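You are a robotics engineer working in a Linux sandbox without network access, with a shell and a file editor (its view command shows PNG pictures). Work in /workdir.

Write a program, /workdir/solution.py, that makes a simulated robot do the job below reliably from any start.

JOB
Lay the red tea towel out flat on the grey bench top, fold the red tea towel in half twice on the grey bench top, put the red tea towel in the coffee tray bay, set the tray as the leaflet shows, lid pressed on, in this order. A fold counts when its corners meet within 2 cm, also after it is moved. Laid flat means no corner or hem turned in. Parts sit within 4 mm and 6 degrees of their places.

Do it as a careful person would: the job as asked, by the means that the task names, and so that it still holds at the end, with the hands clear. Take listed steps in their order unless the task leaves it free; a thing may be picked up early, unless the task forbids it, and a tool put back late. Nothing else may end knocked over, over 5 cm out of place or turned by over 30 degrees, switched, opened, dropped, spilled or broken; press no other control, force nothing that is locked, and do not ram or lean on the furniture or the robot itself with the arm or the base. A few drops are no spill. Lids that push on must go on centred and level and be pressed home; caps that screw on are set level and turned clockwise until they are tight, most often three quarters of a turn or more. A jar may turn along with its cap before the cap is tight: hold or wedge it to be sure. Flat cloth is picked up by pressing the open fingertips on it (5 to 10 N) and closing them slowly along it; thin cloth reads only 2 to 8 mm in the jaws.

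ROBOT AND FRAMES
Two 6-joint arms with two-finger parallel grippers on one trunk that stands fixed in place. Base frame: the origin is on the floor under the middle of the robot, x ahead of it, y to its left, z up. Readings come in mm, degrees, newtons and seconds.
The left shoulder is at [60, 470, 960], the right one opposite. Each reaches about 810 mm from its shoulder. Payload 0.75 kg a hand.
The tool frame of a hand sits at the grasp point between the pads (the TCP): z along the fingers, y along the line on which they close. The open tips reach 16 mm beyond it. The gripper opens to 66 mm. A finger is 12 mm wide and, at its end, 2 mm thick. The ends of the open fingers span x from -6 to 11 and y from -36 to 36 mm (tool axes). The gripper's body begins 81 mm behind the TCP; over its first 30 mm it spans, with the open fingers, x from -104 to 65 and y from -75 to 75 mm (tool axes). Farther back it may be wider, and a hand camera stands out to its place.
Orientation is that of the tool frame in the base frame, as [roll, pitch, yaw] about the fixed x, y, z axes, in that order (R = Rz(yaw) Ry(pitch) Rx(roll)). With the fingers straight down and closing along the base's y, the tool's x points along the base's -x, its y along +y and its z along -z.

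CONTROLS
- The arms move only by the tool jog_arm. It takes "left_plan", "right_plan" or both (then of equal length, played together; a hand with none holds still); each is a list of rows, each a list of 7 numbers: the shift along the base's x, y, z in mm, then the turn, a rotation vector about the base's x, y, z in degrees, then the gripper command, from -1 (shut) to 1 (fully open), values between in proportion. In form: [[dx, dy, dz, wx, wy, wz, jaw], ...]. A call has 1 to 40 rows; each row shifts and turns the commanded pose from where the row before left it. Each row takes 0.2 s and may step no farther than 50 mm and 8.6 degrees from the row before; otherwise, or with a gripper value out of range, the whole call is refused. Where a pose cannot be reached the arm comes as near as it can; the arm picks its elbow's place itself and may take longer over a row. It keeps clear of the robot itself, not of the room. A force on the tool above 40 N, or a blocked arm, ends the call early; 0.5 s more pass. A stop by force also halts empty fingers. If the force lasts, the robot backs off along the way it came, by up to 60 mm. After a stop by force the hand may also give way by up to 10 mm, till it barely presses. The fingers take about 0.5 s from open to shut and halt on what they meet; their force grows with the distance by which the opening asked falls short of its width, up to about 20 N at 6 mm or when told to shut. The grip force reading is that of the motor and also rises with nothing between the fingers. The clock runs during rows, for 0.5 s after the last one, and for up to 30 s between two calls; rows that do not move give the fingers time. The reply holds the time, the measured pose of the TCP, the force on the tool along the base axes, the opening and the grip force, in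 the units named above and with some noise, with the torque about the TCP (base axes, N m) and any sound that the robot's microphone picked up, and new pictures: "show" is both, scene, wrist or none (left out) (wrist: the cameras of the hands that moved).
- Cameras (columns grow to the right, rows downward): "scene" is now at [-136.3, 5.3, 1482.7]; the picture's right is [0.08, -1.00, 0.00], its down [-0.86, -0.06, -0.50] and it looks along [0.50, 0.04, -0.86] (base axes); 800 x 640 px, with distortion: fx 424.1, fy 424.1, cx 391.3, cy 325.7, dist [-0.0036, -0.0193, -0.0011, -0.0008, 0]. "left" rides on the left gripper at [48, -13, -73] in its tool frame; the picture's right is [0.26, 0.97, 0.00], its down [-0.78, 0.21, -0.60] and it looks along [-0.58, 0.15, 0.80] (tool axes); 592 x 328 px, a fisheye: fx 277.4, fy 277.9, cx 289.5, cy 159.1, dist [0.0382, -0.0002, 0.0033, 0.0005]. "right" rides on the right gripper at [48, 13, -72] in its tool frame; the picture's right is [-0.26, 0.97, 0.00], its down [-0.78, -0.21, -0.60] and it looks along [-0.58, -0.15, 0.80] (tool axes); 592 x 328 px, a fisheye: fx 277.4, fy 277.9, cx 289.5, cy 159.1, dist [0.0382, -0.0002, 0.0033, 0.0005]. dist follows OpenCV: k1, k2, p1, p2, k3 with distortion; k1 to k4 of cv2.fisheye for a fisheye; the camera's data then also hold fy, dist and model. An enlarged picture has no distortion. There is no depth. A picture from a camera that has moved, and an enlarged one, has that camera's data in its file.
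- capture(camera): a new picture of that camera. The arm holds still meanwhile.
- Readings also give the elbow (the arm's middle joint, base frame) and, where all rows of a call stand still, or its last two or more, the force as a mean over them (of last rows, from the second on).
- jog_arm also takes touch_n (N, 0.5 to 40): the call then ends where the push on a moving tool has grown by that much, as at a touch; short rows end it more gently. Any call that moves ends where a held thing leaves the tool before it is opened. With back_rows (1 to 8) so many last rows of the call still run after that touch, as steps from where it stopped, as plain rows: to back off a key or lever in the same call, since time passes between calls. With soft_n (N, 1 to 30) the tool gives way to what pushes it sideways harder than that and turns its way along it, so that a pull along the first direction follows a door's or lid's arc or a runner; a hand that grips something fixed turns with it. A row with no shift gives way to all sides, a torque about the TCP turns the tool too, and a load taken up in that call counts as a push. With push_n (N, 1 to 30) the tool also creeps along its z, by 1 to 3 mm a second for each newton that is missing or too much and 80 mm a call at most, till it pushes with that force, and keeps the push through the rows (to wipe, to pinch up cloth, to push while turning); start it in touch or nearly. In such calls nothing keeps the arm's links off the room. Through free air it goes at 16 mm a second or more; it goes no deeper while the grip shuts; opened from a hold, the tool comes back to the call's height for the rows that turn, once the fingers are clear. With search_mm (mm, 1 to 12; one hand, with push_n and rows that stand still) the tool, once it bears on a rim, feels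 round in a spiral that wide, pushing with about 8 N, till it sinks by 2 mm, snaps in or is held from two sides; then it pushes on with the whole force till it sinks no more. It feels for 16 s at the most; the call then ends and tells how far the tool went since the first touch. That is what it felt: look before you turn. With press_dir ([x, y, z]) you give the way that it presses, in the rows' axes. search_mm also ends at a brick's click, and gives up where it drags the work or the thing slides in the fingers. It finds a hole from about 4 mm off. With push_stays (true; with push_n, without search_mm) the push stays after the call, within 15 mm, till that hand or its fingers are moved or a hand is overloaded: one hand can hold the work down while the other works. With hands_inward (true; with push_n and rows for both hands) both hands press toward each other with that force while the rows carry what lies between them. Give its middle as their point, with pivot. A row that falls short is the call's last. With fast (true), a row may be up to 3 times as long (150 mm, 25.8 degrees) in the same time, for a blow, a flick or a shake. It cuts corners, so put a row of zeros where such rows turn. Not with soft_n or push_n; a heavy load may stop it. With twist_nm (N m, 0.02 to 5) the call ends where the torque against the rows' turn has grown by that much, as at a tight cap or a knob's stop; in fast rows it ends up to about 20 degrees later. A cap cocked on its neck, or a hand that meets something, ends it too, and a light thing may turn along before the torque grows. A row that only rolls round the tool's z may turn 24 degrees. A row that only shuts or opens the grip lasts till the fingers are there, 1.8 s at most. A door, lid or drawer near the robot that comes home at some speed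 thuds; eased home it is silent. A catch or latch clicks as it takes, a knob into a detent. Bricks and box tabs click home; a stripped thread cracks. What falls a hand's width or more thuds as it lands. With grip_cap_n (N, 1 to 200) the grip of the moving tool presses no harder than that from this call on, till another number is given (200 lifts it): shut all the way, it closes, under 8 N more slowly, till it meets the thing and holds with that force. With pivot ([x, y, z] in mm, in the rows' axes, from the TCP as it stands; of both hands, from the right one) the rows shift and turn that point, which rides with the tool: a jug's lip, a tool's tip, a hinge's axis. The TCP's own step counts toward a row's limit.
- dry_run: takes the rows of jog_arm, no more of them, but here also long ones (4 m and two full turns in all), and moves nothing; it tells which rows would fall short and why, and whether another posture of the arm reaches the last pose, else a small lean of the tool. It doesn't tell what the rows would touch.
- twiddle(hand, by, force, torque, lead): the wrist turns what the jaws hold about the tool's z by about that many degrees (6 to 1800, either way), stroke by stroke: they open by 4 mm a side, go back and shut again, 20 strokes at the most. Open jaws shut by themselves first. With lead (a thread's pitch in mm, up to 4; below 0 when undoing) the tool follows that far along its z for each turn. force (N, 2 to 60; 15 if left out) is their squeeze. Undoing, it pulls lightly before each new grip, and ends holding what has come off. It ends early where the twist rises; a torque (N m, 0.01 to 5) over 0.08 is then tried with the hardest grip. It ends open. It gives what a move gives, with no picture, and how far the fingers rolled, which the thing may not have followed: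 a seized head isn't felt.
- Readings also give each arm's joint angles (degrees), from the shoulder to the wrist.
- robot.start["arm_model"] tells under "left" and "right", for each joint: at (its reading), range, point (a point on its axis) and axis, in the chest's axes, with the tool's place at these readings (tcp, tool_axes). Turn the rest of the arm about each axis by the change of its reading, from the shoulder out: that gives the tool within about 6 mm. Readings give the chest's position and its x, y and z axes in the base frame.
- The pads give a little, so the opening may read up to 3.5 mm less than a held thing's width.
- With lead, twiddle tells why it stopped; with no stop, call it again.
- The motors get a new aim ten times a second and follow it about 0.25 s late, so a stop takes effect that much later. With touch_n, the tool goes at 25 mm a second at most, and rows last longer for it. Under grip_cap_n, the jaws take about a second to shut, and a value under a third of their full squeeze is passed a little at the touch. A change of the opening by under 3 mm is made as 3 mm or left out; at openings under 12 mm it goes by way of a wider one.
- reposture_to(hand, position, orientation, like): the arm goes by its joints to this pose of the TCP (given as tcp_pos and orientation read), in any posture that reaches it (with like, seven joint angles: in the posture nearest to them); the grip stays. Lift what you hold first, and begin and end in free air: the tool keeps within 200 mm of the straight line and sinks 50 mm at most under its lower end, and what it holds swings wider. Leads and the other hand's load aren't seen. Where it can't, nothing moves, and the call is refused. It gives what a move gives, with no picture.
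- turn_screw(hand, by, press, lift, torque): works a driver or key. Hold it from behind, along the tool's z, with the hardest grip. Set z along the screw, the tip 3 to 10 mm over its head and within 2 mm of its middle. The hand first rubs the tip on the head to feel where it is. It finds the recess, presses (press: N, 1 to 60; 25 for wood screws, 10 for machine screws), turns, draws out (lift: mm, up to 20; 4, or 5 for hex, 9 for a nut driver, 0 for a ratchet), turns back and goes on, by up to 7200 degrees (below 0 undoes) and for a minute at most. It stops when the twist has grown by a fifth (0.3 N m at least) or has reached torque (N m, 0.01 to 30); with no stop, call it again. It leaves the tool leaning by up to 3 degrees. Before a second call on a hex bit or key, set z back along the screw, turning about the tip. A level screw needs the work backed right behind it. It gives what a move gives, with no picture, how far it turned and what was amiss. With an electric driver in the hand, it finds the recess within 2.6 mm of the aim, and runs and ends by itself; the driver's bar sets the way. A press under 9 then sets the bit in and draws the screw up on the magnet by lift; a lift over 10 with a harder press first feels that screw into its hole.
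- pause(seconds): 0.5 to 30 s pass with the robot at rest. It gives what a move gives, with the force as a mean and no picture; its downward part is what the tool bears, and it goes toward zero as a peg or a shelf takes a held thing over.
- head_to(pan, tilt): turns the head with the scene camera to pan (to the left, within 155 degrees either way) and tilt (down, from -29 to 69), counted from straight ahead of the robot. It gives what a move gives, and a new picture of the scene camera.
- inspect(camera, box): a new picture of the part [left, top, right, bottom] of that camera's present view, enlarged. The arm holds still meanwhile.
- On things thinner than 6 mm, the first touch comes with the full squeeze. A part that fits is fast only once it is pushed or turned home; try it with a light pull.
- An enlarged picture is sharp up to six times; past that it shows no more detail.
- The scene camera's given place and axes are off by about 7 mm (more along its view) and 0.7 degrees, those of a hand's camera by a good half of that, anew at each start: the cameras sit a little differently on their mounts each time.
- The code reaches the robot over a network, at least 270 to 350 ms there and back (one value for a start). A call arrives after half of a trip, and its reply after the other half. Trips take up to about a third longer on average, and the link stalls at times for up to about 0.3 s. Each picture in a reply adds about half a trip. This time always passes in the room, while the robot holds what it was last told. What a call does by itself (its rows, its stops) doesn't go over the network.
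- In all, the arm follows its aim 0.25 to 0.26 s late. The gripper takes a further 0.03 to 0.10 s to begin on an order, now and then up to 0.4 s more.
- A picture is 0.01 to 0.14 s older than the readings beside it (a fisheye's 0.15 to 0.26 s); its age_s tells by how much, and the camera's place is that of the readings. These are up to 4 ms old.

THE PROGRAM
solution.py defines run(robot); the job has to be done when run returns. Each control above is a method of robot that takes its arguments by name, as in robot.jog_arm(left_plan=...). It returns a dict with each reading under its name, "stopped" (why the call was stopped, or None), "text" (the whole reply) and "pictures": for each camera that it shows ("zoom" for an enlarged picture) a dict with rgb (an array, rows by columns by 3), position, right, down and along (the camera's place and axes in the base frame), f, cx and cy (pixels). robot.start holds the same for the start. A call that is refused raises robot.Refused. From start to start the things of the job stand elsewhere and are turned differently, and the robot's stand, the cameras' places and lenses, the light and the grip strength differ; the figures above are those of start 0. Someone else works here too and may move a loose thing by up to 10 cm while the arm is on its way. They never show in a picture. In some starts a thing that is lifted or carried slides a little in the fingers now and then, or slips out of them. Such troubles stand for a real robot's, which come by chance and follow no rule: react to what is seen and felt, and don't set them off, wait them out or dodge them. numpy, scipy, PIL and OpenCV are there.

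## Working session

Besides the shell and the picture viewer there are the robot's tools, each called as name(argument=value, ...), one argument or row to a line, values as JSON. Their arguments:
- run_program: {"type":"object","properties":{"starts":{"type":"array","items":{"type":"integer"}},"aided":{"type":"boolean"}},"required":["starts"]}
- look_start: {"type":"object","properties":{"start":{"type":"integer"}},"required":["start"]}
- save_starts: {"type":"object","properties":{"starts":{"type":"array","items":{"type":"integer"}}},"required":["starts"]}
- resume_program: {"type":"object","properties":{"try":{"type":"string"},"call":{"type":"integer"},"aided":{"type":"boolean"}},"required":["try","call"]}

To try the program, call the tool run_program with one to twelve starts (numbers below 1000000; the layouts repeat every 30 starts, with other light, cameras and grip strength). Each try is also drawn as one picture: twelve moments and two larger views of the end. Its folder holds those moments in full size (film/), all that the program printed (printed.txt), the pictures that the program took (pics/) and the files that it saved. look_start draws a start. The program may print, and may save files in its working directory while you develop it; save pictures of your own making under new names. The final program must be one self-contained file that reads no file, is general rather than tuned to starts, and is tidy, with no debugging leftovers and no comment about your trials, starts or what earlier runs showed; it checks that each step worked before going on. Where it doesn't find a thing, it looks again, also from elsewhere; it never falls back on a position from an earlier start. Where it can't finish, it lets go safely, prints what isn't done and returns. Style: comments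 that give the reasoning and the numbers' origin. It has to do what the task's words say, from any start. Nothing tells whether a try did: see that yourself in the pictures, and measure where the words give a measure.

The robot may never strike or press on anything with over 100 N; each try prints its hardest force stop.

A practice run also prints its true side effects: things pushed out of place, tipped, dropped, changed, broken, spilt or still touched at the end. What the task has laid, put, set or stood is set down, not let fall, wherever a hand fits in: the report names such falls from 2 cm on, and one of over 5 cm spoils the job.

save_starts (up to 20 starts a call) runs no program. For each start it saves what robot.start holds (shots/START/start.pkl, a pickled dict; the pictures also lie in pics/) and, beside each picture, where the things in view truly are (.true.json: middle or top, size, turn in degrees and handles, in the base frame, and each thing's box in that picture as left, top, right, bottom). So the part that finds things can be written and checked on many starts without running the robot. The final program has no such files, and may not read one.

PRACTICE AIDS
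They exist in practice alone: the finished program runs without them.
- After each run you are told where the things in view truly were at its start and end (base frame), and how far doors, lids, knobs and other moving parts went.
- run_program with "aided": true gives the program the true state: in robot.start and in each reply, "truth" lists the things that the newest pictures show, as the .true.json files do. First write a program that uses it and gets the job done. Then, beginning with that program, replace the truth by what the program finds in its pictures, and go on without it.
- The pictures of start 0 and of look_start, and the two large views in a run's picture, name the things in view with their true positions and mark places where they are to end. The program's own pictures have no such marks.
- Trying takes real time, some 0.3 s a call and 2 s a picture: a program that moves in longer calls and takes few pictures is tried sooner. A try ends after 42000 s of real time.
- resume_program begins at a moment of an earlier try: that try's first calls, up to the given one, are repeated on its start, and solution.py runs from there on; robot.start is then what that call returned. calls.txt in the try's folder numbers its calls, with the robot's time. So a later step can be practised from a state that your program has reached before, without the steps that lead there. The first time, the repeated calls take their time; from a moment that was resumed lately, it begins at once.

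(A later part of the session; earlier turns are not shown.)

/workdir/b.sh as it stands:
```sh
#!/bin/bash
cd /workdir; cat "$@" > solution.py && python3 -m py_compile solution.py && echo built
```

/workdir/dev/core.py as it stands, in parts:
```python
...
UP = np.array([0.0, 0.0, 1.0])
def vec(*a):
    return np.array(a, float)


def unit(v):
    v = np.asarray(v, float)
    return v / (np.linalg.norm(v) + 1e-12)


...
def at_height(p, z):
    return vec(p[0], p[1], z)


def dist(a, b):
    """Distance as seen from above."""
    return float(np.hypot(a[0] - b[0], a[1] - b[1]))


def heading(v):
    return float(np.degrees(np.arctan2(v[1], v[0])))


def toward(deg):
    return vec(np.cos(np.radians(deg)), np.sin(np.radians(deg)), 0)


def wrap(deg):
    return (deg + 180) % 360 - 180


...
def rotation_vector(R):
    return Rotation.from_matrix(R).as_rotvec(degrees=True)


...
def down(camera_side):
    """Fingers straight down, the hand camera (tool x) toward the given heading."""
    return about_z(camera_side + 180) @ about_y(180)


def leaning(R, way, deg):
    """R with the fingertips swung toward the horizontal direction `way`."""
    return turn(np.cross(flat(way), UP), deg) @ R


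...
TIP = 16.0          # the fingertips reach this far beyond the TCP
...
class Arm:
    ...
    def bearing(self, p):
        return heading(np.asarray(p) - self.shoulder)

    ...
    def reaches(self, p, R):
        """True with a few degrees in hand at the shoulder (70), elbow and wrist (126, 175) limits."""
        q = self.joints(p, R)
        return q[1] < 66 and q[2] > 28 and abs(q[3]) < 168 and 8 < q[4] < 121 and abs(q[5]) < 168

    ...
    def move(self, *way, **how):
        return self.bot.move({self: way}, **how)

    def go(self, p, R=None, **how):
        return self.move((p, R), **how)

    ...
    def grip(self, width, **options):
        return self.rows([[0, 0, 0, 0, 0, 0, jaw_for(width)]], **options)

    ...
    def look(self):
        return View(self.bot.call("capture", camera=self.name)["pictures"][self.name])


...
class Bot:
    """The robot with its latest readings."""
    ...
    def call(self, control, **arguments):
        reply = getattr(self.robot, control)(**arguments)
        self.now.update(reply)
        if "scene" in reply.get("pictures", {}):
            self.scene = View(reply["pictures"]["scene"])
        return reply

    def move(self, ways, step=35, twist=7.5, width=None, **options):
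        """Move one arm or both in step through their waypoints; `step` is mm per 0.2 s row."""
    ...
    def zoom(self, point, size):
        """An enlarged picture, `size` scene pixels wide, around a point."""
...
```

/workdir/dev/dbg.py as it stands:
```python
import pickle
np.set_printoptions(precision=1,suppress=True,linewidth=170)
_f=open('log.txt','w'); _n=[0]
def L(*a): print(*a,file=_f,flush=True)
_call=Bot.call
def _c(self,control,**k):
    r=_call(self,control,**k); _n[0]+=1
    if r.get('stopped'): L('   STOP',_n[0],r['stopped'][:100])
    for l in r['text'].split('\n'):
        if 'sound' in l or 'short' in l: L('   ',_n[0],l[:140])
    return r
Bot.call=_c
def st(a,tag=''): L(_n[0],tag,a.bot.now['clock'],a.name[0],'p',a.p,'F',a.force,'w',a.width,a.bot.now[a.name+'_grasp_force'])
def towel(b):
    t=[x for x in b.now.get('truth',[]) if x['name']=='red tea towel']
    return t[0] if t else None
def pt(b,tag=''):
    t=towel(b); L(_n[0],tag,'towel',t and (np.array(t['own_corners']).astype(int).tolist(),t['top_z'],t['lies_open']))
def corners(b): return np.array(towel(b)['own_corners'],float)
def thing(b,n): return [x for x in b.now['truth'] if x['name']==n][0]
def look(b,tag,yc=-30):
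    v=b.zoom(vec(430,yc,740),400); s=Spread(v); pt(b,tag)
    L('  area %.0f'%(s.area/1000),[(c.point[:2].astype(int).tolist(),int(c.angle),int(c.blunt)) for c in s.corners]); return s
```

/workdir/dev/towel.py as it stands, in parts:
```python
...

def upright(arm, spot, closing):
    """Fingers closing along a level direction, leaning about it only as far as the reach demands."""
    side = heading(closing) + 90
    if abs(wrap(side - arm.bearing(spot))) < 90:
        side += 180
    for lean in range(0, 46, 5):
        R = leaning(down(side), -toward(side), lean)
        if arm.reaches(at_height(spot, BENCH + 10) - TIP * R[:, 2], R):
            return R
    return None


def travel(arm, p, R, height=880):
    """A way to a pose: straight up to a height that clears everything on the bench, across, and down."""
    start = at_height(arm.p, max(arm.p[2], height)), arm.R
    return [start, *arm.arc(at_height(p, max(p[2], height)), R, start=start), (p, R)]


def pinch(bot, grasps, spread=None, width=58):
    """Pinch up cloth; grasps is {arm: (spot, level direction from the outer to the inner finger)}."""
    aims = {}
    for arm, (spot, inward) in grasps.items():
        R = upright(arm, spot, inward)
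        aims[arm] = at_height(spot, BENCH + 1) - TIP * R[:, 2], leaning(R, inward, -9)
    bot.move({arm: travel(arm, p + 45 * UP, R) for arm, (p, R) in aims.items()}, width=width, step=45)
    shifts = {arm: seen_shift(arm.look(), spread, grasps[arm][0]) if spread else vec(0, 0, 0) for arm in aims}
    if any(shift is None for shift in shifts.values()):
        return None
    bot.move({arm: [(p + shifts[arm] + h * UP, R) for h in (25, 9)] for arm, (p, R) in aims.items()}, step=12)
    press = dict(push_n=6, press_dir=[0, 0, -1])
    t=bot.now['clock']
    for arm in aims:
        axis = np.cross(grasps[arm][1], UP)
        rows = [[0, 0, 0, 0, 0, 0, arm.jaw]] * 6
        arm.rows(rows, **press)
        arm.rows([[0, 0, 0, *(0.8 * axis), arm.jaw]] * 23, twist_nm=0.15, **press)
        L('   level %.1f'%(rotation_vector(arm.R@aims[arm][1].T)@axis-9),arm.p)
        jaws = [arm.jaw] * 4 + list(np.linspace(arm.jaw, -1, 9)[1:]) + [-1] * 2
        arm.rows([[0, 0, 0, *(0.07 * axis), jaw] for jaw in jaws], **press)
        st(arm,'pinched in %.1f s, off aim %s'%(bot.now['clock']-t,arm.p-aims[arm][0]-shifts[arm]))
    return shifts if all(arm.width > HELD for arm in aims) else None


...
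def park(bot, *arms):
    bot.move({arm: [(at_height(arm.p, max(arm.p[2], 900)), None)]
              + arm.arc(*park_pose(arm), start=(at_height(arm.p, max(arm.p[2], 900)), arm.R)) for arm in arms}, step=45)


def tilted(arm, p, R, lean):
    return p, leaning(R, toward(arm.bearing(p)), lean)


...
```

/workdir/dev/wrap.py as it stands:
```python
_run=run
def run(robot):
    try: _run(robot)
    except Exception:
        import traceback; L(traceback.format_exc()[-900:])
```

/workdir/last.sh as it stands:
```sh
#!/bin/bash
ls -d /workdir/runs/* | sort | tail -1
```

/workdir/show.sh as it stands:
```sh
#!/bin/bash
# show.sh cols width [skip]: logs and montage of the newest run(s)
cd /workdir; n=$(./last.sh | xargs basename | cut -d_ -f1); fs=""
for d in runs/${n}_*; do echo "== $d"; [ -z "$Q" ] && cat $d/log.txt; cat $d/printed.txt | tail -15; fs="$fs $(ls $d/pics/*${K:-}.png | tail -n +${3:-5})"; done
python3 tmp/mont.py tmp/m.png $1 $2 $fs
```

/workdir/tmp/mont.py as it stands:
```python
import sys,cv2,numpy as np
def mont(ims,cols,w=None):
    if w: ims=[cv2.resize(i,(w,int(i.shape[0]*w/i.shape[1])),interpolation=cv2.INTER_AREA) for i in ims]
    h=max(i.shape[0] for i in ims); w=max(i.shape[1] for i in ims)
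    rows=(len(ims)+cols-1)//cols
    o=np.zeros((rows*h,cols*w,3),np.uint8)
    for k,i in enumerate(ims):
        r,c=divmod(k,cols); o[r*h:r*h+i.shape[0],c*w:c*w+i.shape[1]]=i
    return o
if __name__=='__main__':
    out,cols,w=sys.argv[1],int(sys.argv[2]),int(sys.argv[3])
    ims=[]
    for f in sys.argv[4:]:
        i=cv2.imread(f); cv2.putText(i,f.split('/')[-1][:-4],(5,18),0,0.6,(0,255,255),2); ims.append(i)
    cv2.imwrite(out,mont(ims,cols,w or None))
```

View /workdir/tmp/m.png

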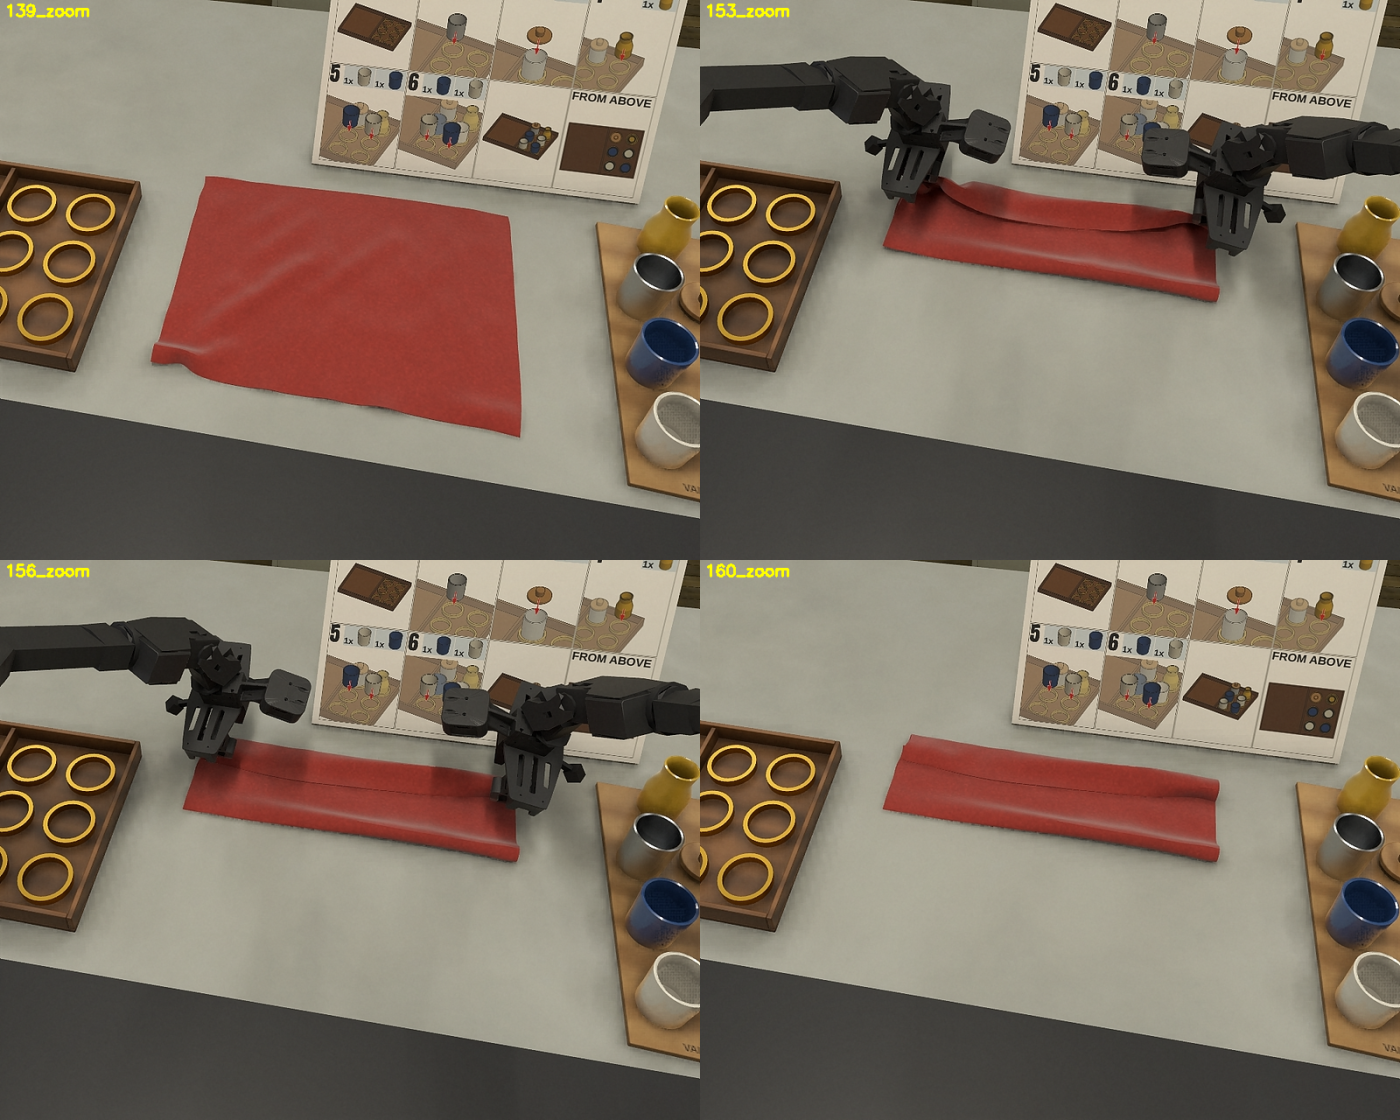

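```bash
cd /workdir
sed -i 's/def pinch(bot, grasps, spread=None, width=58):/def pinch(bot, grasps, spread=None, width=58, more=0.07):/; s/\*(0.07 \* axis)/*(more * axis)/' dev/towel.py
cat > dev/e.py <<'E'
def quad(s):
    c=sorted(s.corners,key=lambda c:c.point[0]); n=sorted(c[:2],key=lambda c:-c.point[1]); f=sorted(c[-2:],key=lambda c:-c.point[1])
    return [k.point for k in (n[0],n[1],f[0],f[1])]
def run(robot):
    b=Bot(robot); l,r=b.left,b.right; b.call('capture',camera='scene')
    s=look(b,'start'); nl,nr,fl,fr=quad(s); m={l:(nl+fl)/2,r:(nr+fr)/2}; u=unit(m[l]-m[r]); n=np.cross(u,UP)
    G={a:(m[a]-u*a.side*22,n) for a in (l,r)}
    sh=pinch(b,G,s,width=50,more=-0.03); b.zoom(vec(430,-30,740),400); pt(b); L('call',_n[0])
    b.move({a:[(a.p+vec(0,0,60),None),(a.p+vec(40,0,165),None)] for a in (l,r)},step=20); st(l); st(r); b.zoom(vec(430,-30,800),400); pt(b)
    b.move({a:[(at_height(a.p,z)+vec(dx,0,0),None) for dx,z in ((-15,885),(-85,820),(-150,772),(-175,768))] for a in (l,r)},step=15); st(l); st(r); pt(b)
    b.move({a:[(a.p,None)] for a in (l,r)},width=40); b.call('pause',seconds=0.5)
    b.move({a:[(a.p+vec(0,10*a.side,40),None)] for a in (l,r)},step=12); park(b,l,r)
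    s=look(b,'folded'); L('call',_n[0])
    nl,nr,fl,fr=quad(s); u=unit(nl+fl-nr-fr); c=(nl+nr+fl+fr)/4
    sh=pinch(b,{l:(c,u)},s,width=50,more=-0.03) or pinch(b,{l:(c,u)},None,width=50,more=-0.03); b.zoom(vec(430,-30,740),400); pt(b); L('call',_n[0])
    l.move((l.p+vec(0,0,60),None),(l.p+vec(20,30,225),None),step=20); st(l); b.zoom(vec(430,-30,800),400); pt(b)
    l.move(*[(at_height(l.p,z)+vec(0,dy,0),None) for dy,z in ((15,935),(100,855),(190,778),(215,770))],step=15); st(l); pt(b)
    l.grip(40); l.go(l.p+40*UP,step=12); park(b,l)
    s=look(b,'folded2'); L('call',_n[0])
E
./b.sh dev/core.py dev/towel.py dev/dbg.py dev/e.py dev/wrap.py
```

```text
built
```

resume_program(
  try="runs/032_start2",
  call=106,
  aided=true,
)

```text
start 2: the program ran to its end; ended at 312 s after 36 calls; force stops 0; side effects: none; picture: runs/033_start2/film.png
truly, at the start (base frame, mm): red tea towel middle [332.0, 327.0, 761.0], its own corners [[353.0, 397.0, 743.0], [428.0, 305.0, 763.0], [341.0, 194.0, 741.0], [248.0, 415.0, 741.0]], 26% lying open; grey bench top top [575.0, 10.0, 740.0], turned -90.0 degrees; coffee tray bay top [395.0, -17.0, 745.0], turned -90.0 degrees; espresso cup middle [280.0, -345.0, 777.0], turned -94.0 degrees; espresso cup middle [364.0, -351.0, 777.0], turned -94.0 degrees; espresso cup middle [275.0, -429.0, 777.0], turned -94.0 degrees; espresso cup middle [345.0, -438.0, 777.0], turned 4.0 degrees; sugar pot middle [448.0, -356.0, 779.0], turned -94.0 degrees; milk flask middle [535.0, -395.0, 786.0], turned 73.0 degrees; sugar pot lid middle [455.0, -427.0, 762.0], turned 178.0 degrees; coffee tray middle [395.0, -100.0, 755.0], turned -90.0 degrees; crockery board middle [397.0, -395.0, 744.0], turned -94.0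 degrees; leaflet middle [705.0, -180.0, 873.0], turned -90.0 degrees
truly, at the end (base frame, mm): red tea towel middle [365.0, 117.0, 752.0], its own corners [[382.0, 117.0, 741.0], [348.0, -19.0, 741.0], [431.0, 35.0, 741.0], [398.0, 56.0, 741.0]], 27% lying open; grey bench top top [575.0, 10.0, 740.0], turned -90.0 degrees; coffee tray bay top [394.0, 515.0, 745.0], turned -92.0 degrees; espresso cup middle [280.0, -345.0, 777.0], turned -94.0 degrees; espresso cup middle [364.0, -351.0, 777.0], turned -94.0 degrees; espresso cup middle [275.0, -429.0, 777.0], turned -94.0 degrees; espresso cup middle [345.0, -438.0, 777.0], turned 4.0 degrees; sugar pot middle [448.0, -356.0, 779.0], turned -94.0 degrees; milk flask middle [535.0, -395.0, 786.0], turned 73.0 degrees; sugar pot lid middle [455.0, -427.0, 762.0], turned 178.0 degrees; coffee tray middle [392.0, 432.0, 755.0], turned -92.0 degrees; crockery board middle [397.0, -395.0, 744.0], turned -94.0 degrees
```

```bash
cd /workdir; K=zoom ./show.sh 3 600 3
```

```text
== runs/033_start2
2 start towel ([[282, 170, 749], [269, -213, 741], [561, -225, 741], [564, 167, 741]], 757.0, 0.98)
  area 118 [([563, 170], 92, 2), ([283, 178], 91, 4), ([262, -218], 92, 2), ([559, -229], 94, 2)]
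   shift [  3.  -10.5] misfit 1.1 91
   shift [ 9.  -1.5] misfit 1.0 85
   STOP 8 stopped in row 16 (left hand): the torque grew by the amount asked; the commanded pose is now the me
   level 1.5 [424.  141.7 761. ]
9 pinched in 10.3 s, off aim [ 2.  -2.8  1.6] 242.8 l p [427.7 138.9 758.6] F [-4.1  3.2  7.9] w 2.4 26.9
   STOP 11 stopped in row 18 (right hand): the torque grew by the amount asked; the commanded pose is now the m
   level 3.5 [ 421.2 -201.5  757.4]
12 pinched in 21.4 s, off aim [ 5.   5.5 -0.3] 253.9 r p [ 425.4 -198.   756.7] F [-1.7 -1.6  7.6] w 2.4 26.7
13  towel ([[302, 177, 741], [301, -220, 741], [553, -226, 741], [555, 169, 741]], 759.0, 0.9)
call 13
14  257.3 l p [472.3 137.3 927.7] F [-5.6  4.2 -0.5] w 2.4 26.7
14  257.3 r p [ 464.4 -196.2  916.4] F [-1.3  0.5 -3. ] w 2.4 27.1
15  towel ([[466, 175, 785], [460, -217, 774], [478, -219, 774], [481, 169, 785]], 927.0, 0.16)
16  262.5 l p [297.6 137.6 767.8] F [ 4.2 -3.8 -2.2] w 2.4 27.0
16  262.5 r p [ 291.1 -195.8  771.1] F [ 3.3  2.6 -2.4] w 2.4 27.6
16  towel ([[425, 171, 741], [406, -225, 741], [418, -225, 742], [429, 167, 742]], 773.0, 0.49)
21 folded towel ([[426, 170, 741], [407, -225, 741], [419, -225, 742], [429, 166, 744]], 760.0, 0.5)
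  area 56 [([428, 175], 87, 5), ([289, 171], 93, 1), ([274, -220], 88, 3), ([414, -231], 94, 3)]
call 21
   STOP 27 stopped in row 14 (left hand): the torque grew by the amount asked; the commanded pose is now the me
   level 0.6 [352.6 -28.2 761.3]
28 pinched in 11.3 s, off aim [ 2.4 -9.   3. ] 294.6 l p [354.2 -35.2 760. ] F [-0.1 -1.5  9.2] w 1.8 27.1
29  towel ([[424, 168, 741], [407, -217, 741], [420, -212, 743], [430, 153, 744]], 766.0, 0.46)
call 29
30  298.4 l p [375.8   1.3 977.7] F [-5.6  9.  -2.6] w 1.8 26.9
31  towel ([[375, 81, 741], [362, -59, 741], [440, -9, 774], [405, 20, 766]], 974.0, 0.12)
32  304.1 l p [374.6 216.6 769.9] F [ 4.4 -3.9 -2. ] w 1.8 26.8
32  towel ([[382, 117, 741], [347, -17, 741], [430, 36, 741], [398, 56, 741]], 787.0, 0.27)
36 folded2 towel ([[382, 117, 741], [348, -19, 741], [431, 35, 741], [398, 56, 741]], 786.0, 0.27)
  area 31 [([455, 229], 89, 5), ([347, 235], 128, 7), ([280, 58], 125, 6), ([341, -18], 87, 2), ([426, 40], 158, 0), ([454, 92], 134, 4)]
call 36
```

View /workdir/tmp/m.png

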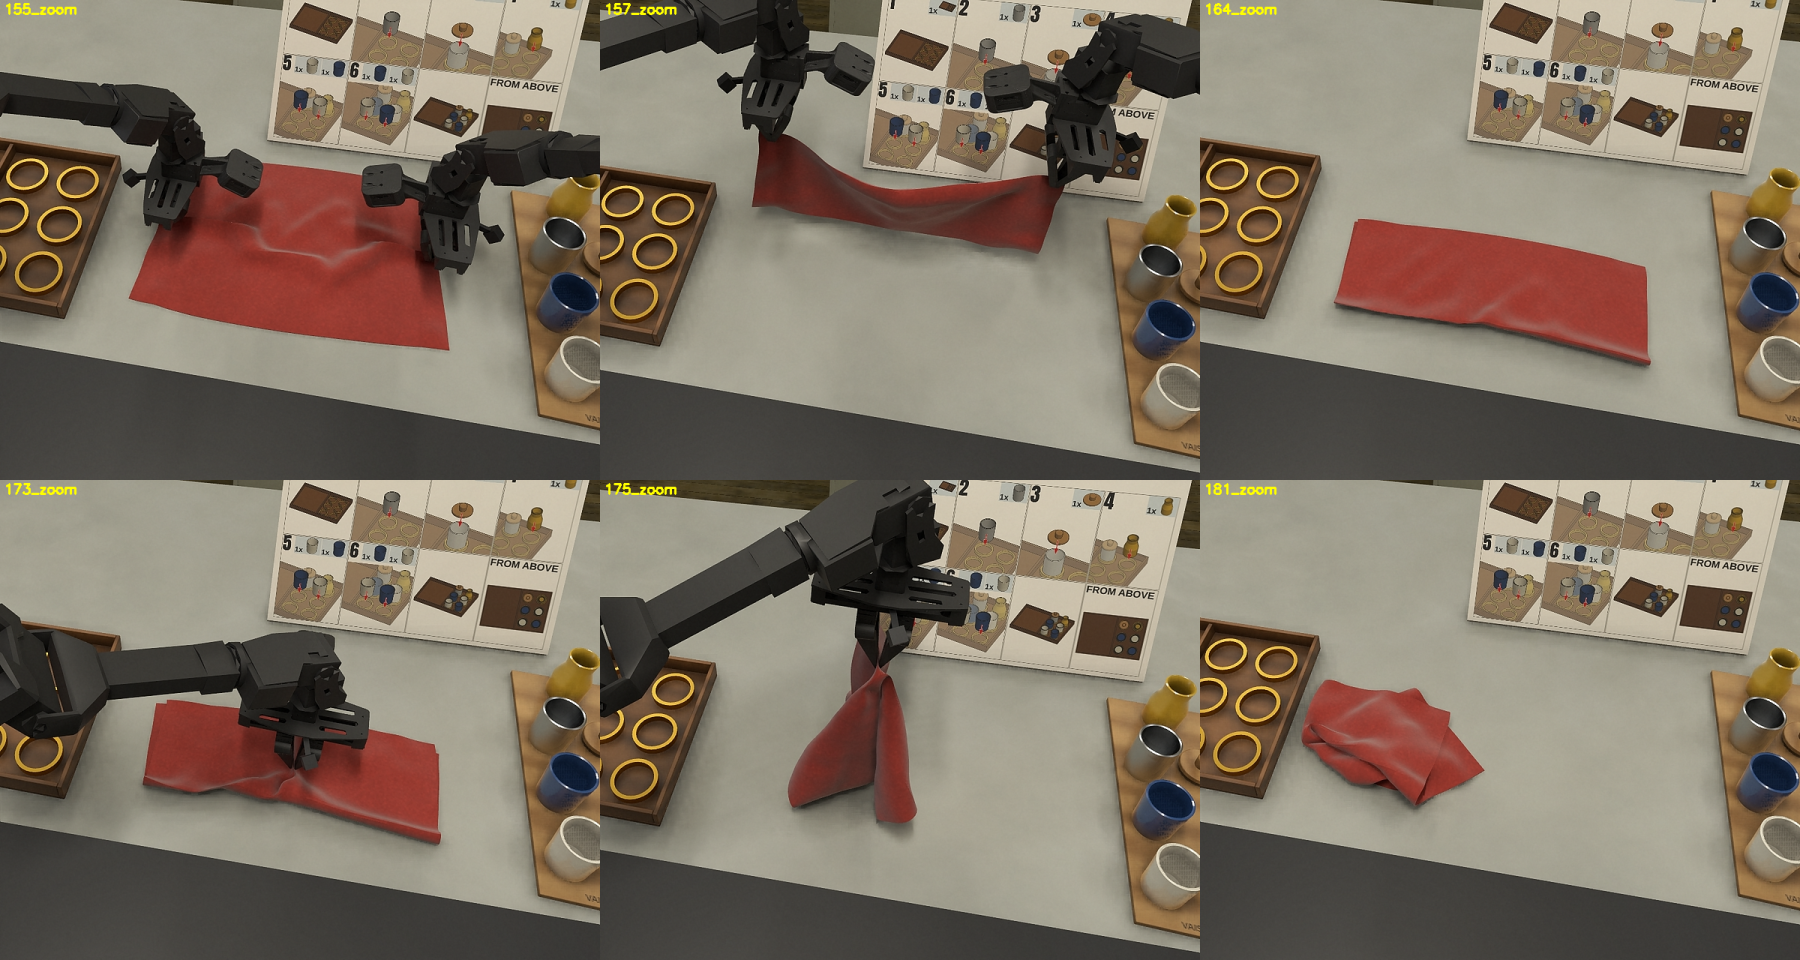

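```bash
cd /workdir
cat > dev/e.py <<'E'
def dry(a,p,R):
    rows=[]; p0,R0=a.p,a.R
    for q,S in travel(a,p,R):
        S=R0 if S is None else S
        rows.append([*(q-p0),*rotation_vector(S@R0.T),0.5]); p0,R0=q,S
    t=a.bot.robot.dry_run(**{a.name+'_plan':np.array(rows).tolist()})['text']
    return t.replace('\n',' ')[:200]
def run(robot):
    b=Bot(robot); l,r=b.left,b.right
    for side in (180,0):
      for x in (280,300,320):
        for lean in (0,12):
            R=leaning(down(side),vec(1,0,0),lean); p=vec(x,-26,741)-TIP*R[:,2]
            L(side,x,lean,dry(l,p,R))
    for gap in (200,185,170,155,140,120):
        rows={}
        for a in (l,r):
            p=vec(430,gap/2*a.side,757); R=down(180); p0,R0=a.p,a.R; rows[a.name+'_plan']=[]
            for q,S in travel(a,p,R): rows[a.name+'_plan'].append([*map(float,q-p0),*map(float,rotation_vector(S@R0.T)),0.5]); p0,R0=q,S
        L(gap,robot.dry_run(**rows)['text'].replace('\n',' ')[:300])
E
./b.sh dev/core.py dev/towel.py dev/dbg.py dev/e.py dev/wrap.py
```

```text
built
```

resume_program(
  try="runs/032_start2",
  call=106,
  aided=true,
)

```text
start 2: the program ran to its end; ended at 230 s after 18 calls; force stops 0; side effects: none; picture: runs/034_start2/film.png
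truly, at the start (base frame, mm): red tea towel middle [332.0, 327.0, 761.0], its own corners [[353.0, 397.0, 743.0], [428.0, 305.0, 763.0], [341.0, 194.0, 741.0], [248.0, 415.0, 741.0]], 26% lying open; grey bench top top [575.0, 10.0, 740.0], turned -90.0 degrees; coffee tray bay top [395.0, -17.0, 745.0], turned -90.0 degrees; espresso cup middle [280.0, -345.0, 777.0], turned -94.0 degrees; espresso cup middle [364.0, -351.0, 777.0], turned -94.0 degrees; espresso cup middle [275.0, -429.0, 777.0], turned -94.0 degrees; espresso cup middle [345.0, -438.0, 777.0], turned 4.0 degrees; sugar pot middle [448.0, -356.0, 779.0], turned -94.0 degrees; milk flask middle [535.0, -395.0, 786.0], turned 73.0 degrees; sugar pot lid middle [455.0, -427.0, 762.0], turned 178.0 degrees; coffee tray middle [395.0, -100.0, 755.0], turned -90.0 degrees; crockery board middle [397.0, -395.0, 744.0], turned -94.0 degrees; leaflet middle [705.0, -180.0, 873.0], turned -90.0 degrees
truly, at the end (base frame, mm): red tea towel middle [420.0, -26.0, 742.0], its own corners [[282.0, 170.0, 749.0], [269.0, -213.0, 741.0], [561.0, -225.0, 741.0], [564.0, 167.0, 741.0]], 98% lying open; grey bench top top [575.0, 10.0, 740.0], turned -90.0 degrees; coffee tray bay top [394.0, 513.0, 745.0], turned -91.0 degrees; espresso cup middle [280.0, -345.0, 777.0], turned -94.0 degrees; espresso cup middle [364.0, -351.0, 777.0], turned -94.0 degrees; espresso cup middle [275.0, -429.0, 777.0], turned -94.0 degrees; espresso cup middle [345.0, -438.0, 777.0], turned 4.0 degrees; sugar pot middle [448.0, -356.0, 779.0], turned -94.0 degrees; milk flask middle [535.0, -395.0, 786.0], turned 73.0 degrees; sugar pot lid middle [455.0, -427.0, 762.0], turned 178.0 degrees; coffee tray middle [392.0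, 430.0, 755.0], turned -91.0 degrees; crockery board middle [397.0, -395.0, 744.0], turned -94.0 degrees
```

```bash
cd /workdir; cat $(./last.sh)/log.txt
```

```text
180 280 0 every row is in reach
180 280 12 every row is in reach
180 300 0 every row is in reach
180 300 12 every row is in reach
180 320 0 every row is in reach
180 320 12 every row is in reach
0 280 0 every row is in reach
0 280 12 every row is in reach
0 300 0 every row is in reach
0 300 12 every row is in reach
0 320 0 every row is in reach
0 320 12 every row is in reach
200 every row is in reach
185 every row is in reach
170 every row is in reach
155 every row is in reach
140 every row is in reach
120 every row is in reach
```

```bash
cd /workdir
python3 - <<'E'
s=open('/workdir/dev/towel.py').read()
s=s.replace('''def upright(arm, spot, closing):''','''def upright(arm, spot, closing, later=0):''')
s=s.replace('''    if abs(wrap(side - arm.bearing(spot))) < 90:
        side += 180
    for lean in range(0, 46, 5):
        R = leaning(down(side), -toward(side), lean)
''','''    if abs(wrap(side + later / 2 - arm.bearing(spot))) < 90:
        side += 180
    outward = toward(side) * np.sign(toward(side) @ (spot - arm.shoulder))
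    for lean in range(0, 46, 5):
        R = leaning(down(side), outward, lean)
''')
s=s.replace('width=58, more=0.07):','width=58, more=0.07, later=0, known=None):').replace('upright(arm, spot, inward)','upright(arm, spot, inward, later)')
s=s.replace('''    shifts = {arm: seen_shift''','''    shifts = known or {arm: seen_shift''')
open('/workdir/dev/towel.py','w').write(s)
E
cat > dev/e.py <<'E'
def quad(s):
    c=sorted(s.corners,key=lambda c:c.point[0]); n=sorted(c[:2],key=lambda c:-c.point[1]); f=sorted(c[-2:],key=lambda c:-c.point[1])
    return [k.point for k in (n[0],n[1],f[0],f[1])]
def carrier(b,apart=0,extra=0):
    l,r=b.left,b.right; h0=heading(l.p-r.p); half=dist(l.p,r.p)/2+extra/2
    side={a:heading(a.R[:,1])+90 for a in (l,r)}
    def poses(c,h,z,half=half):
        out={}
        for a in (l,r):
            p=at_height(c+a.side*half*toward(h),z); R=leaning(down(side[a]+h-h0),-a.side*toward(h),apart)
            for lean in range(0,60,3):
                if a.reaches(*tilted(a,p,R,lean)): break
            out[a]=tilted(a,p,R,lean)
        return out
    def go(*pts,**k):
        P=[poses(*q) for q in pts]; b.move({a:[w[a] for w in P] for a in (l,r)},**k)
    return go,(l.p+r.p)/2,h0
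def run(robot):
    b=Bot(robot); l,r=b.left,b.right; b.call('capture',camera='scene')
    K={l:vec(9,-9,0),r:vec(6,1,0)}
    s=look(b,'start'); nl,nr,fl,fr=quad(s); m={l:(nl+nr)/2,r:(fl+fr)/2}; u=unit(m[l]-m[r]); n=np.cross(u,UP)
    G={a:(m[a]-u*a.side*22,n) for a in (l,r)}
    sh=pinch(b,G,s,width=50,more=-0.03,later=-90,known=K); b.zoom(vec(430,-30,740),400); pt(b); L('call',_n[0])
    go,c,h=carrier(b,extra=14); h=h%360
    go((c,h,830),(c,h-10,965),(c,h-50,975),(vec(330,-85,0),90,975),step=20); st(l); st(r); b.zoom(vec(430,-30,800),400); pt(b)
    go(*[(vec(x,-85,0),90,z) for x,z in ((295,965),(305,940),(400,850),(490,778),(510,770))],step=15); st(l); st(r); pt(b)
    b.move({a:[(a.p,None)] for a in (l,r)},width=40); b.call('pause',seconds=0.5)
    b.move({a:[(a.p+vec(0,10*a.side,40),None)] for a in (l,r)},step=12); park(b,l,r)
    s=look(b,'folded'); L('call',_n[0])
    nl,nr,fl,fr=quad(s); m={l:(nl+nr)/2,r:(fl+fr)/2}; u=unit(m[r]-m[l]); n=np.cross(u,UP)
    if not pinch(b,{l:(m[l]+10*u,u)},s,width=52,later=-90,known=K): return
    tip=l.p+TIP*l.R[:,2]+6*UP; R=leaning(l.R,u,25); l.go(tip-TIP*R[:,2],R,step=10)
    b.zoom(vec(430,-30,740),400); pt(b); L('call',_n[0])
    if not pinch(b,{r:(m[r]-(20+17)*u,n)},s,width=50,more=-0.03,later=-90,known=K): return
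    b.zoom(vec(430,-30,740),400); pt(b); L('call',_n[0])
    go,c,h=carrier(b,apart=15,extra=8); h=h%360
    go((c,h,830),(c,h-10,920),(c,h-50,925),(vec(330,-30,0),90,925),step=20); st(l); st(r); b.zoom(vec(430,-30,800),400); pt(b)
    go(*[(vec(x,-30,0),90,z) for x,z in ((315,915),(325,890),(390,830),(455,782),(475,775))],step=15); st(l); st(r); pt(b)
    b.move({a:[(a.p,None)] for a in (l,r)},width=30); b.call('pause',seconds=0.5)
    b.move({a:[(a.p+vec(0,10*a.side,40),None)] for a in (l,r)},step=12); park(b,l,r)
    s=look(b,'folded2'); L('call',_n[0])
E
./b.sh dev/core.py dev/towel.py dev/dbg.py dev/e.py dev/wrap.py
```

```text
built
```

resume_program(
  try="runs/032_start2",
  call=106,
  aided=true,
)

```text
start 2: the program ran to its end; ended at 341 s after 40 calls; force stops 0; side effects: none; picture: runs/035_start2/film.png
truly, at the start (base frame, mm): red tea towel middle [332.0, 327.0, 761.0], its own corners [[353.0, 397.0, 743.0], [428.0, 305.0, 763.0], [341.0, 194.0, 741.0], [248.0, 415.0, 741.0]], 26% lying open; grey bench top top [575.0, 10.0, 740.0], turned -90.0 degrees; coffee tray bay top [395.0, -17.0, 745.0], turned -90.0 degrees; espresso cup middle [280.0, -345.0, 777.0], turned -94.0 degrees; espresso cup middle [364.0, -351.0, 777.0], turned -94.0 degrees; espresso cup middle [275.0, -429.0, 777.0], turned -94.0 degrees; espresso cup middle [345.0, -438.0, 777.0], turned 4.0 degrees; sugar pot middle [448.0, -356.0, 779.0], turned -94.0 degrees; milk flask middle [535.0, -395.0, 786.0], turned 73.0 degrees; sugar pot lid middle [455.0, -427.0, 762.0], turned 178.0 degrees; coffee tray middle [395.0, -100.0, 755.0], turned -90.0 degrees; crockery board middle [397.0, -395.0, 744.0], turned -94.0 degrees; leaflet middle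 [705.0, -180.0, 873.0], turned -90.0 degrees
truly, at the end (base frame, mm): red tea towel middle [431.0, -7.0, 747.0], its own corners [[421.0, 118.0, 741.0], [436.0, 97.0, 741.0], [339.0, 62.0, 743.0], [339.0, 94.0, 743.0]], 31% lying open; grey bench top top [575.0, 10.0, 740.0], turned -90.0 degrees; coffee tray bay top [394.0, 513.0, 745.0], turned -91.0 degrees; espresso cup middle [280.0, -345.0, 777.0], turned -94.0 degrees; espresso cup middle [364.0, -351.0, 777.0], turned -94.0 degrees; espresso cup middle [275.0, -429.0, 777.0], turned -94.0 degrees; espresso cup middle [345.0, -438.0, 777.0], turned 4.0 degrees; sugar pot middle [448.0, -356.0, 779.0], turned -94.0 degrees; milk flask middle [535.0, -395.0, 786.0], turned 73.0 degrees; sugar pot lid middle [455.0, -427.0, 762.0], turned 178.0 degrees; coffee tray middle [392.0, 430.0, 755.0], turned -91.0 degrees; crockery board middle [397.0, -395.0, 744.0], turned -94.0 degrees
```

```bash
cd /workdir; K=zoom ./show.sh 3 600 3 | grep -v STOP.*torque
```

```text
== runs/035_start2
2 start towel ([[282, 170, 749], [269, -213, 741], [561, -225, 741], [564, 167, 741]], 757.0, 0.98)
  area 118 [([563, 169], 92, 2), ([282, 178], 90, 4), ([262, -218], 91, 1), ([559, -229], 94, 2)]
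    3 right hand out of reach, approached as far as the arm can: row 21 (row 21: the arm would meet the other arm; short by 8.0 mm and 0.0 degrees
    4 right hand out of reach, approached as far as the arm can: row 10 (row 10: joint 2 at its end (1 is at the shoulder); short by 8.0 mm and 0.
   level 1.3 [307.3 -37.1 761.1]
7 pinched in 11.6 s, off aim [  5.1 -14.1   2.7] 244.7 l p [308.6 -43.8 759.7] F [-1.  -2.2  8.5] w 2.4 27.0
   level 1.0 [537.  -25.  764.1]
    10 right hand out of reach, approached as far as the arm can: row 4 (row 4: the arm would meet the robot's body; short by 0.0 mm and 0.0 degree
10 pinched in 18.5 s, off aim [2.2 4.4 8.4] 251.6 r p [539.5 -23.5 763.3] F [-6.4 -7.5  6.5] w 50.0 0.3
11  towel ([[264, 159, 741], [261, -195, 741], [555, -219, 741], [560, 168, 741]], 760.0, 0.95)
call 11
12  259.0 l p [327.3  29.1 982.4] F [-5.5  6.1 -3. ] w 2.1 27.0
12  259.0 r p [ 327.1 -207.8  967.3] F [ 4.2  5.9 -0.2] w 1.8 26.5
13  towel ([[332, 76, 769], [327, 71, 800], [327, -220, 792], [355, -206, 760]], 981.0, 0.06)
14  265.5 l p [506.3  36.5 767.9] F [ 6.1 -7.8 -0.2] w 2.1 27.2
14  265.5 r p [ 508.5 -203.4  770.6] F [-7.  -1.5  1.7] w 1.8 27.5
14  towel ([[334, 82, 741], [353, 74, 743], [350, -220, 743], [323, -216, 743]], 771.0, 0.49)
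19 folded towel ([[334, 80, 741], [353, 73, 743], [350, -221, 743], [324, -217, 743]], 763.0, 0.51)
  area 65 [([538, 72], 88, 2), ([327, 83], 89, 1), ([319, -218], 103, 1), ([510, -230], 121, 6), ([538, -190], 150, 0)]
call 19
    21 left hand out of reach, approached as far as the arm can: row 2 (row 2: joint 2 at its end (1 is at the shoulder); short by 11.0 mm and 0.0 
   level 3.0 [337.4 -68.2 764.7]
24 pinched in 9.9 s, off aim [-0.2  3.1  4.1] 292.4 l p [342.4 -72.  761. ] F [ 1.6 -4.4  8.6] w 4.5 3.0
26  towel ([[310, 66, 741], [326, 65, 743], [343, -227, 743], [315, -218, 743]], 762.0, 0.49)
call 26
    30 right hand out of reach, approached as far as the arm can: row 15 (row 15: joint 2 at its end (1 is at the shoulder); short by 0.0 mm and 1.
   level 1.6 [510.3 -62.  756.5]
31 pinched in 14.6 s, off aim [ 4.2 -3.7 -1. ] 316.4 r p [510.6 -63.1 755.9] F [5.9 5.4 9.1] w 3.1 3.3
32  towel ([[309, 67, 741], [331, 67, 743], [350, -224, 743], [323, -216, 743]], 763.0, 0.47)
call 32
33  322.7 l p [325.5  57.9 921.5] F [ 2.3 -9.6 -1.5] w 3.1 27.3
33  322.7 r p [ 321.4 -115.9  921.3] F [ 3.7  9.2 -0.8] w 1.8 26.9
34  towel ([[366, 110, 818], [364, 87, 826], [296, 67, 782], [322, 95, 781]], 920.0, 0.13)
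35  327.9 l p [472.4  58.2 779.2] F [-5.3  0.9  2.3] w 3.1 26.9
35  327.9 r p [ 471.5 -116.1  775.8] F [-6.4  1.1  1.9] w 1.8 26.6
35  towel ([[425, 117, 741], [436, 97, 741], [339, 62, 743], [339, 94, 743]], 784.0, 0.28)
40 folded2 towel ([[421, 118, 741], [436, 97, 741], [339, 62, 743], [339, 94, 743]], 770.0, 0.31)
  area 39 [([503, 96], 144, 0), ([417, 120], 140, 0), ([332, 95], 93, 1), ([335, -101], 107, 1), ([506, -116], 90, 6), ([532, 64], 124, 2)]
call 40
```

View /workdir/tmp/m.png

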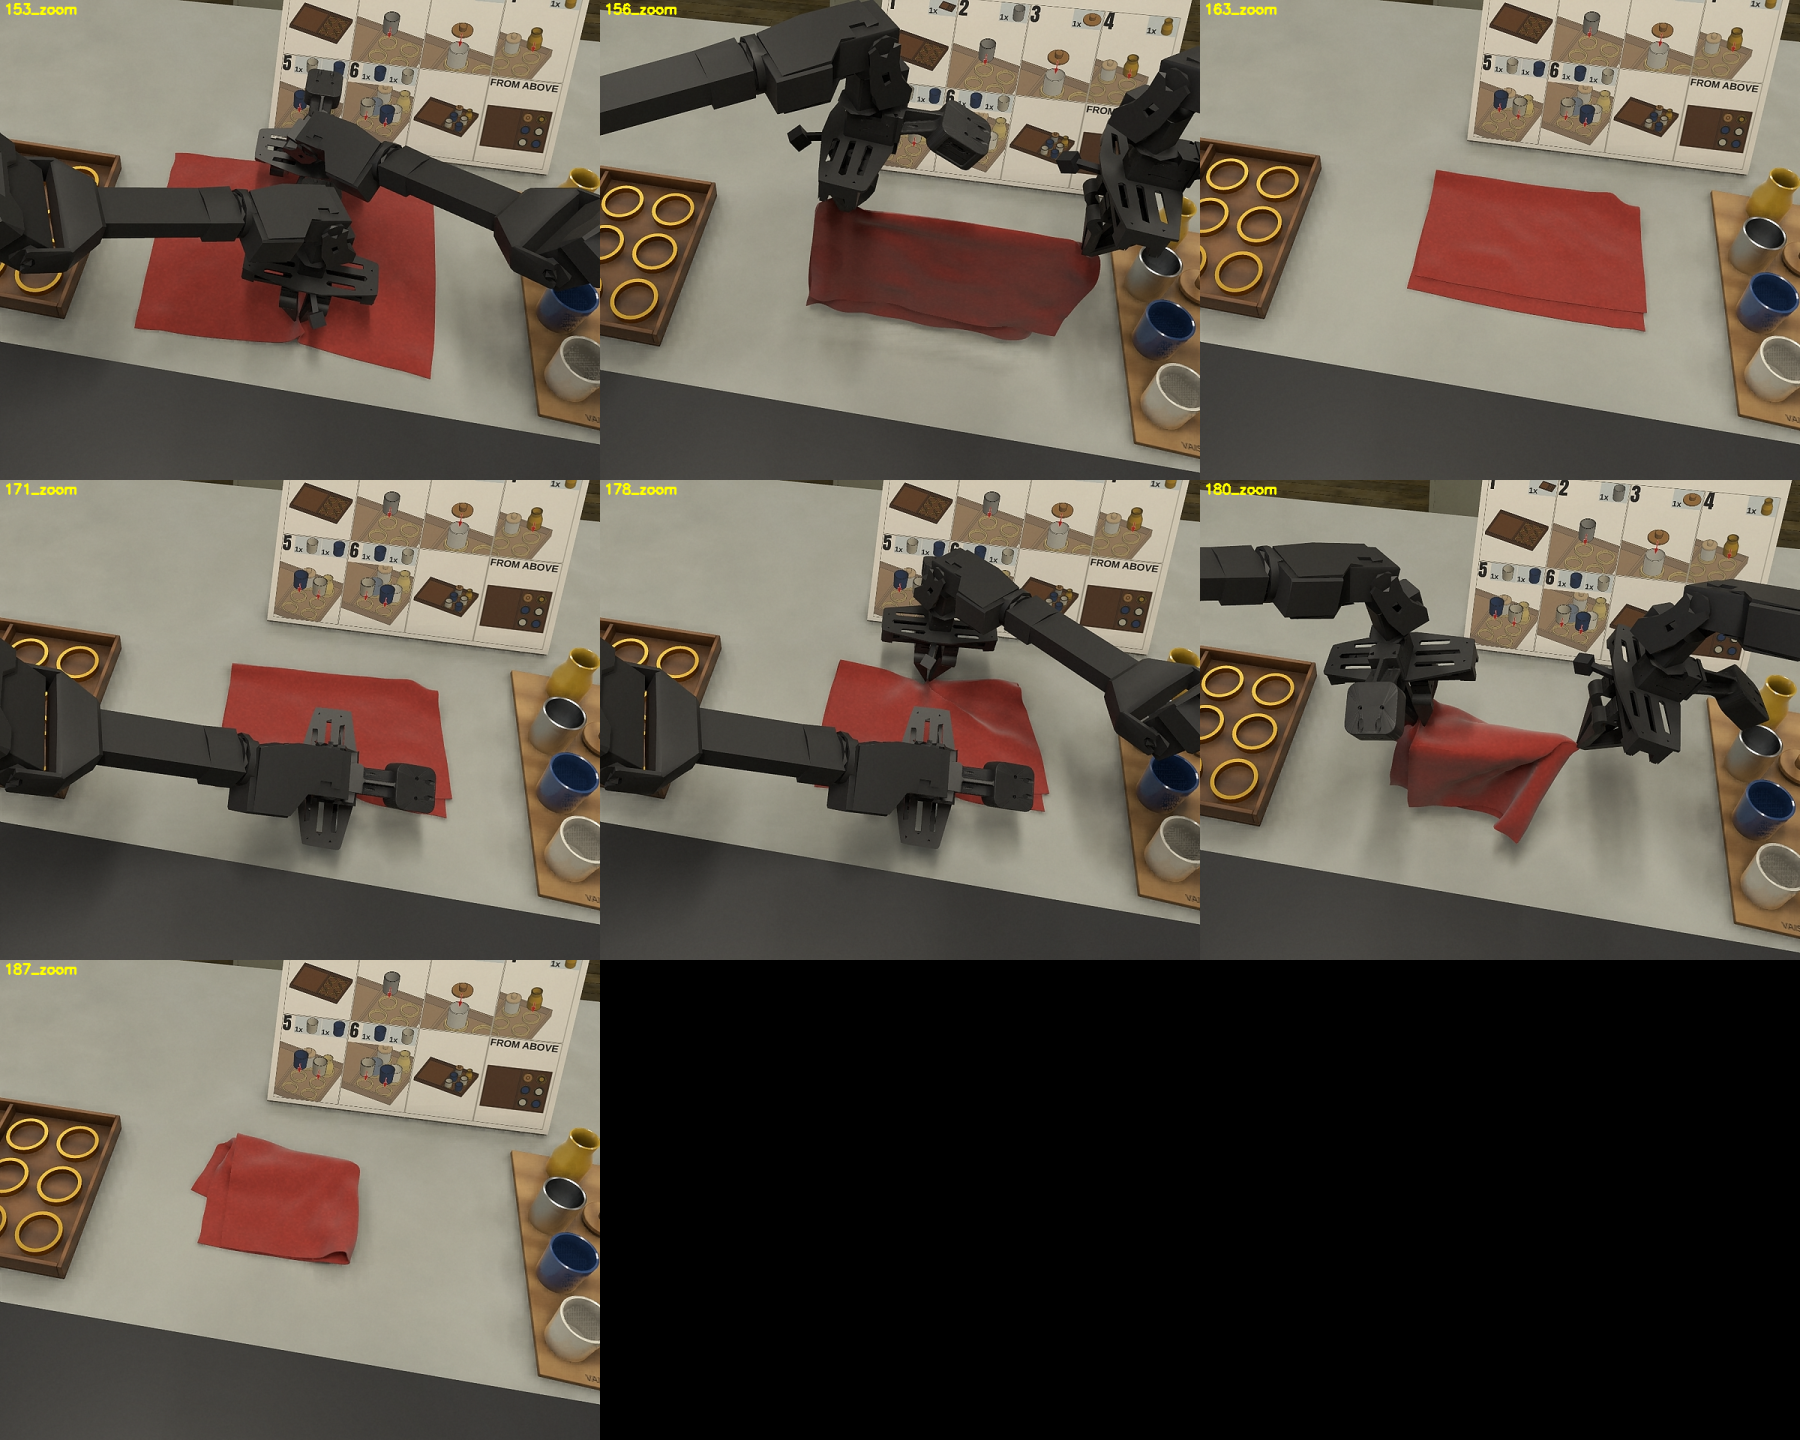

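```bash
cd /workdir
cat > dev/lay.py <<'E'
def quad(s):
    c=sorted(s.corners,key=lambda c:c.point[0]); n=sorted(c[:2],key=lambda c:-c.point[1]); f=sorted(c[-2:],key=lambda c:-c.point[1])
    return [k.point for k in (n[0],n[1],f[0],f[1])]
def fit(a,p,R):
    for lean in range(0,60,3):
        if a.reaches(*tilted(a,p,R,lean)): break
    return tilted(a,p,R,lean)
E
cat > dev/e.py <<'E'
def run(robot):
    b=Bot(robot); l,r=b.left,b.right; b.call('capture',camera='scene')
    s=look(b,'start'); nl,nr,fl,fr=quad(s); u=unit(nr+fr-nl-fl); m=(nl+fl)/2
    sh=pinch(b,{l:(m+12*u,u)},s,width=56); b.zoom(vec(380,0,740),300); pt(b); L('call',_n[0])
    R=l.R; x=l.p[0]
    l.move(*[fit(l,vec(x,y,z),R) for y,z in ((150,830),(110,1000),(120,1150),(185,1150))],step=25); st(l); b.call('pause',seconds=1); b.zoom(vec(380,100,900),400); pt(b)
    l.move(*[fit(l,vec(x,y,z),R) for y,z in ((180,1125),(165,1100),(60,995),(-45,915))],step=15); st(l); b.zoom(vec(380,50,800),300); pt(b)
    C=corners(b); low=C[C[:,2]<760].mean(0); L('call',_n[0])
    l.move(*[fit(l,vec(x,y,z),R) for y,z in ((20,900),(low[1]-80,860),(low[1]-32,820))],step=15); st(l); b.zoom(vec(380,50,780),300); pt(b)
    l.move((vec(x,low[1]-28,772),R),step=10); st(l); b.zoom(vec(380,50,760),300); pt(b)
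    l.grip(50); l.go(l.p+40*UP,step=12); park(b,l)
    b.zoom(vec(380,50,740),200); pt(b); L('call',_n[0])
E
./b.sh dev/core.py dev/towel.py dev/dbg.py dev/lay.py dev/e.py dev/wrap.py
```

```text
built
```

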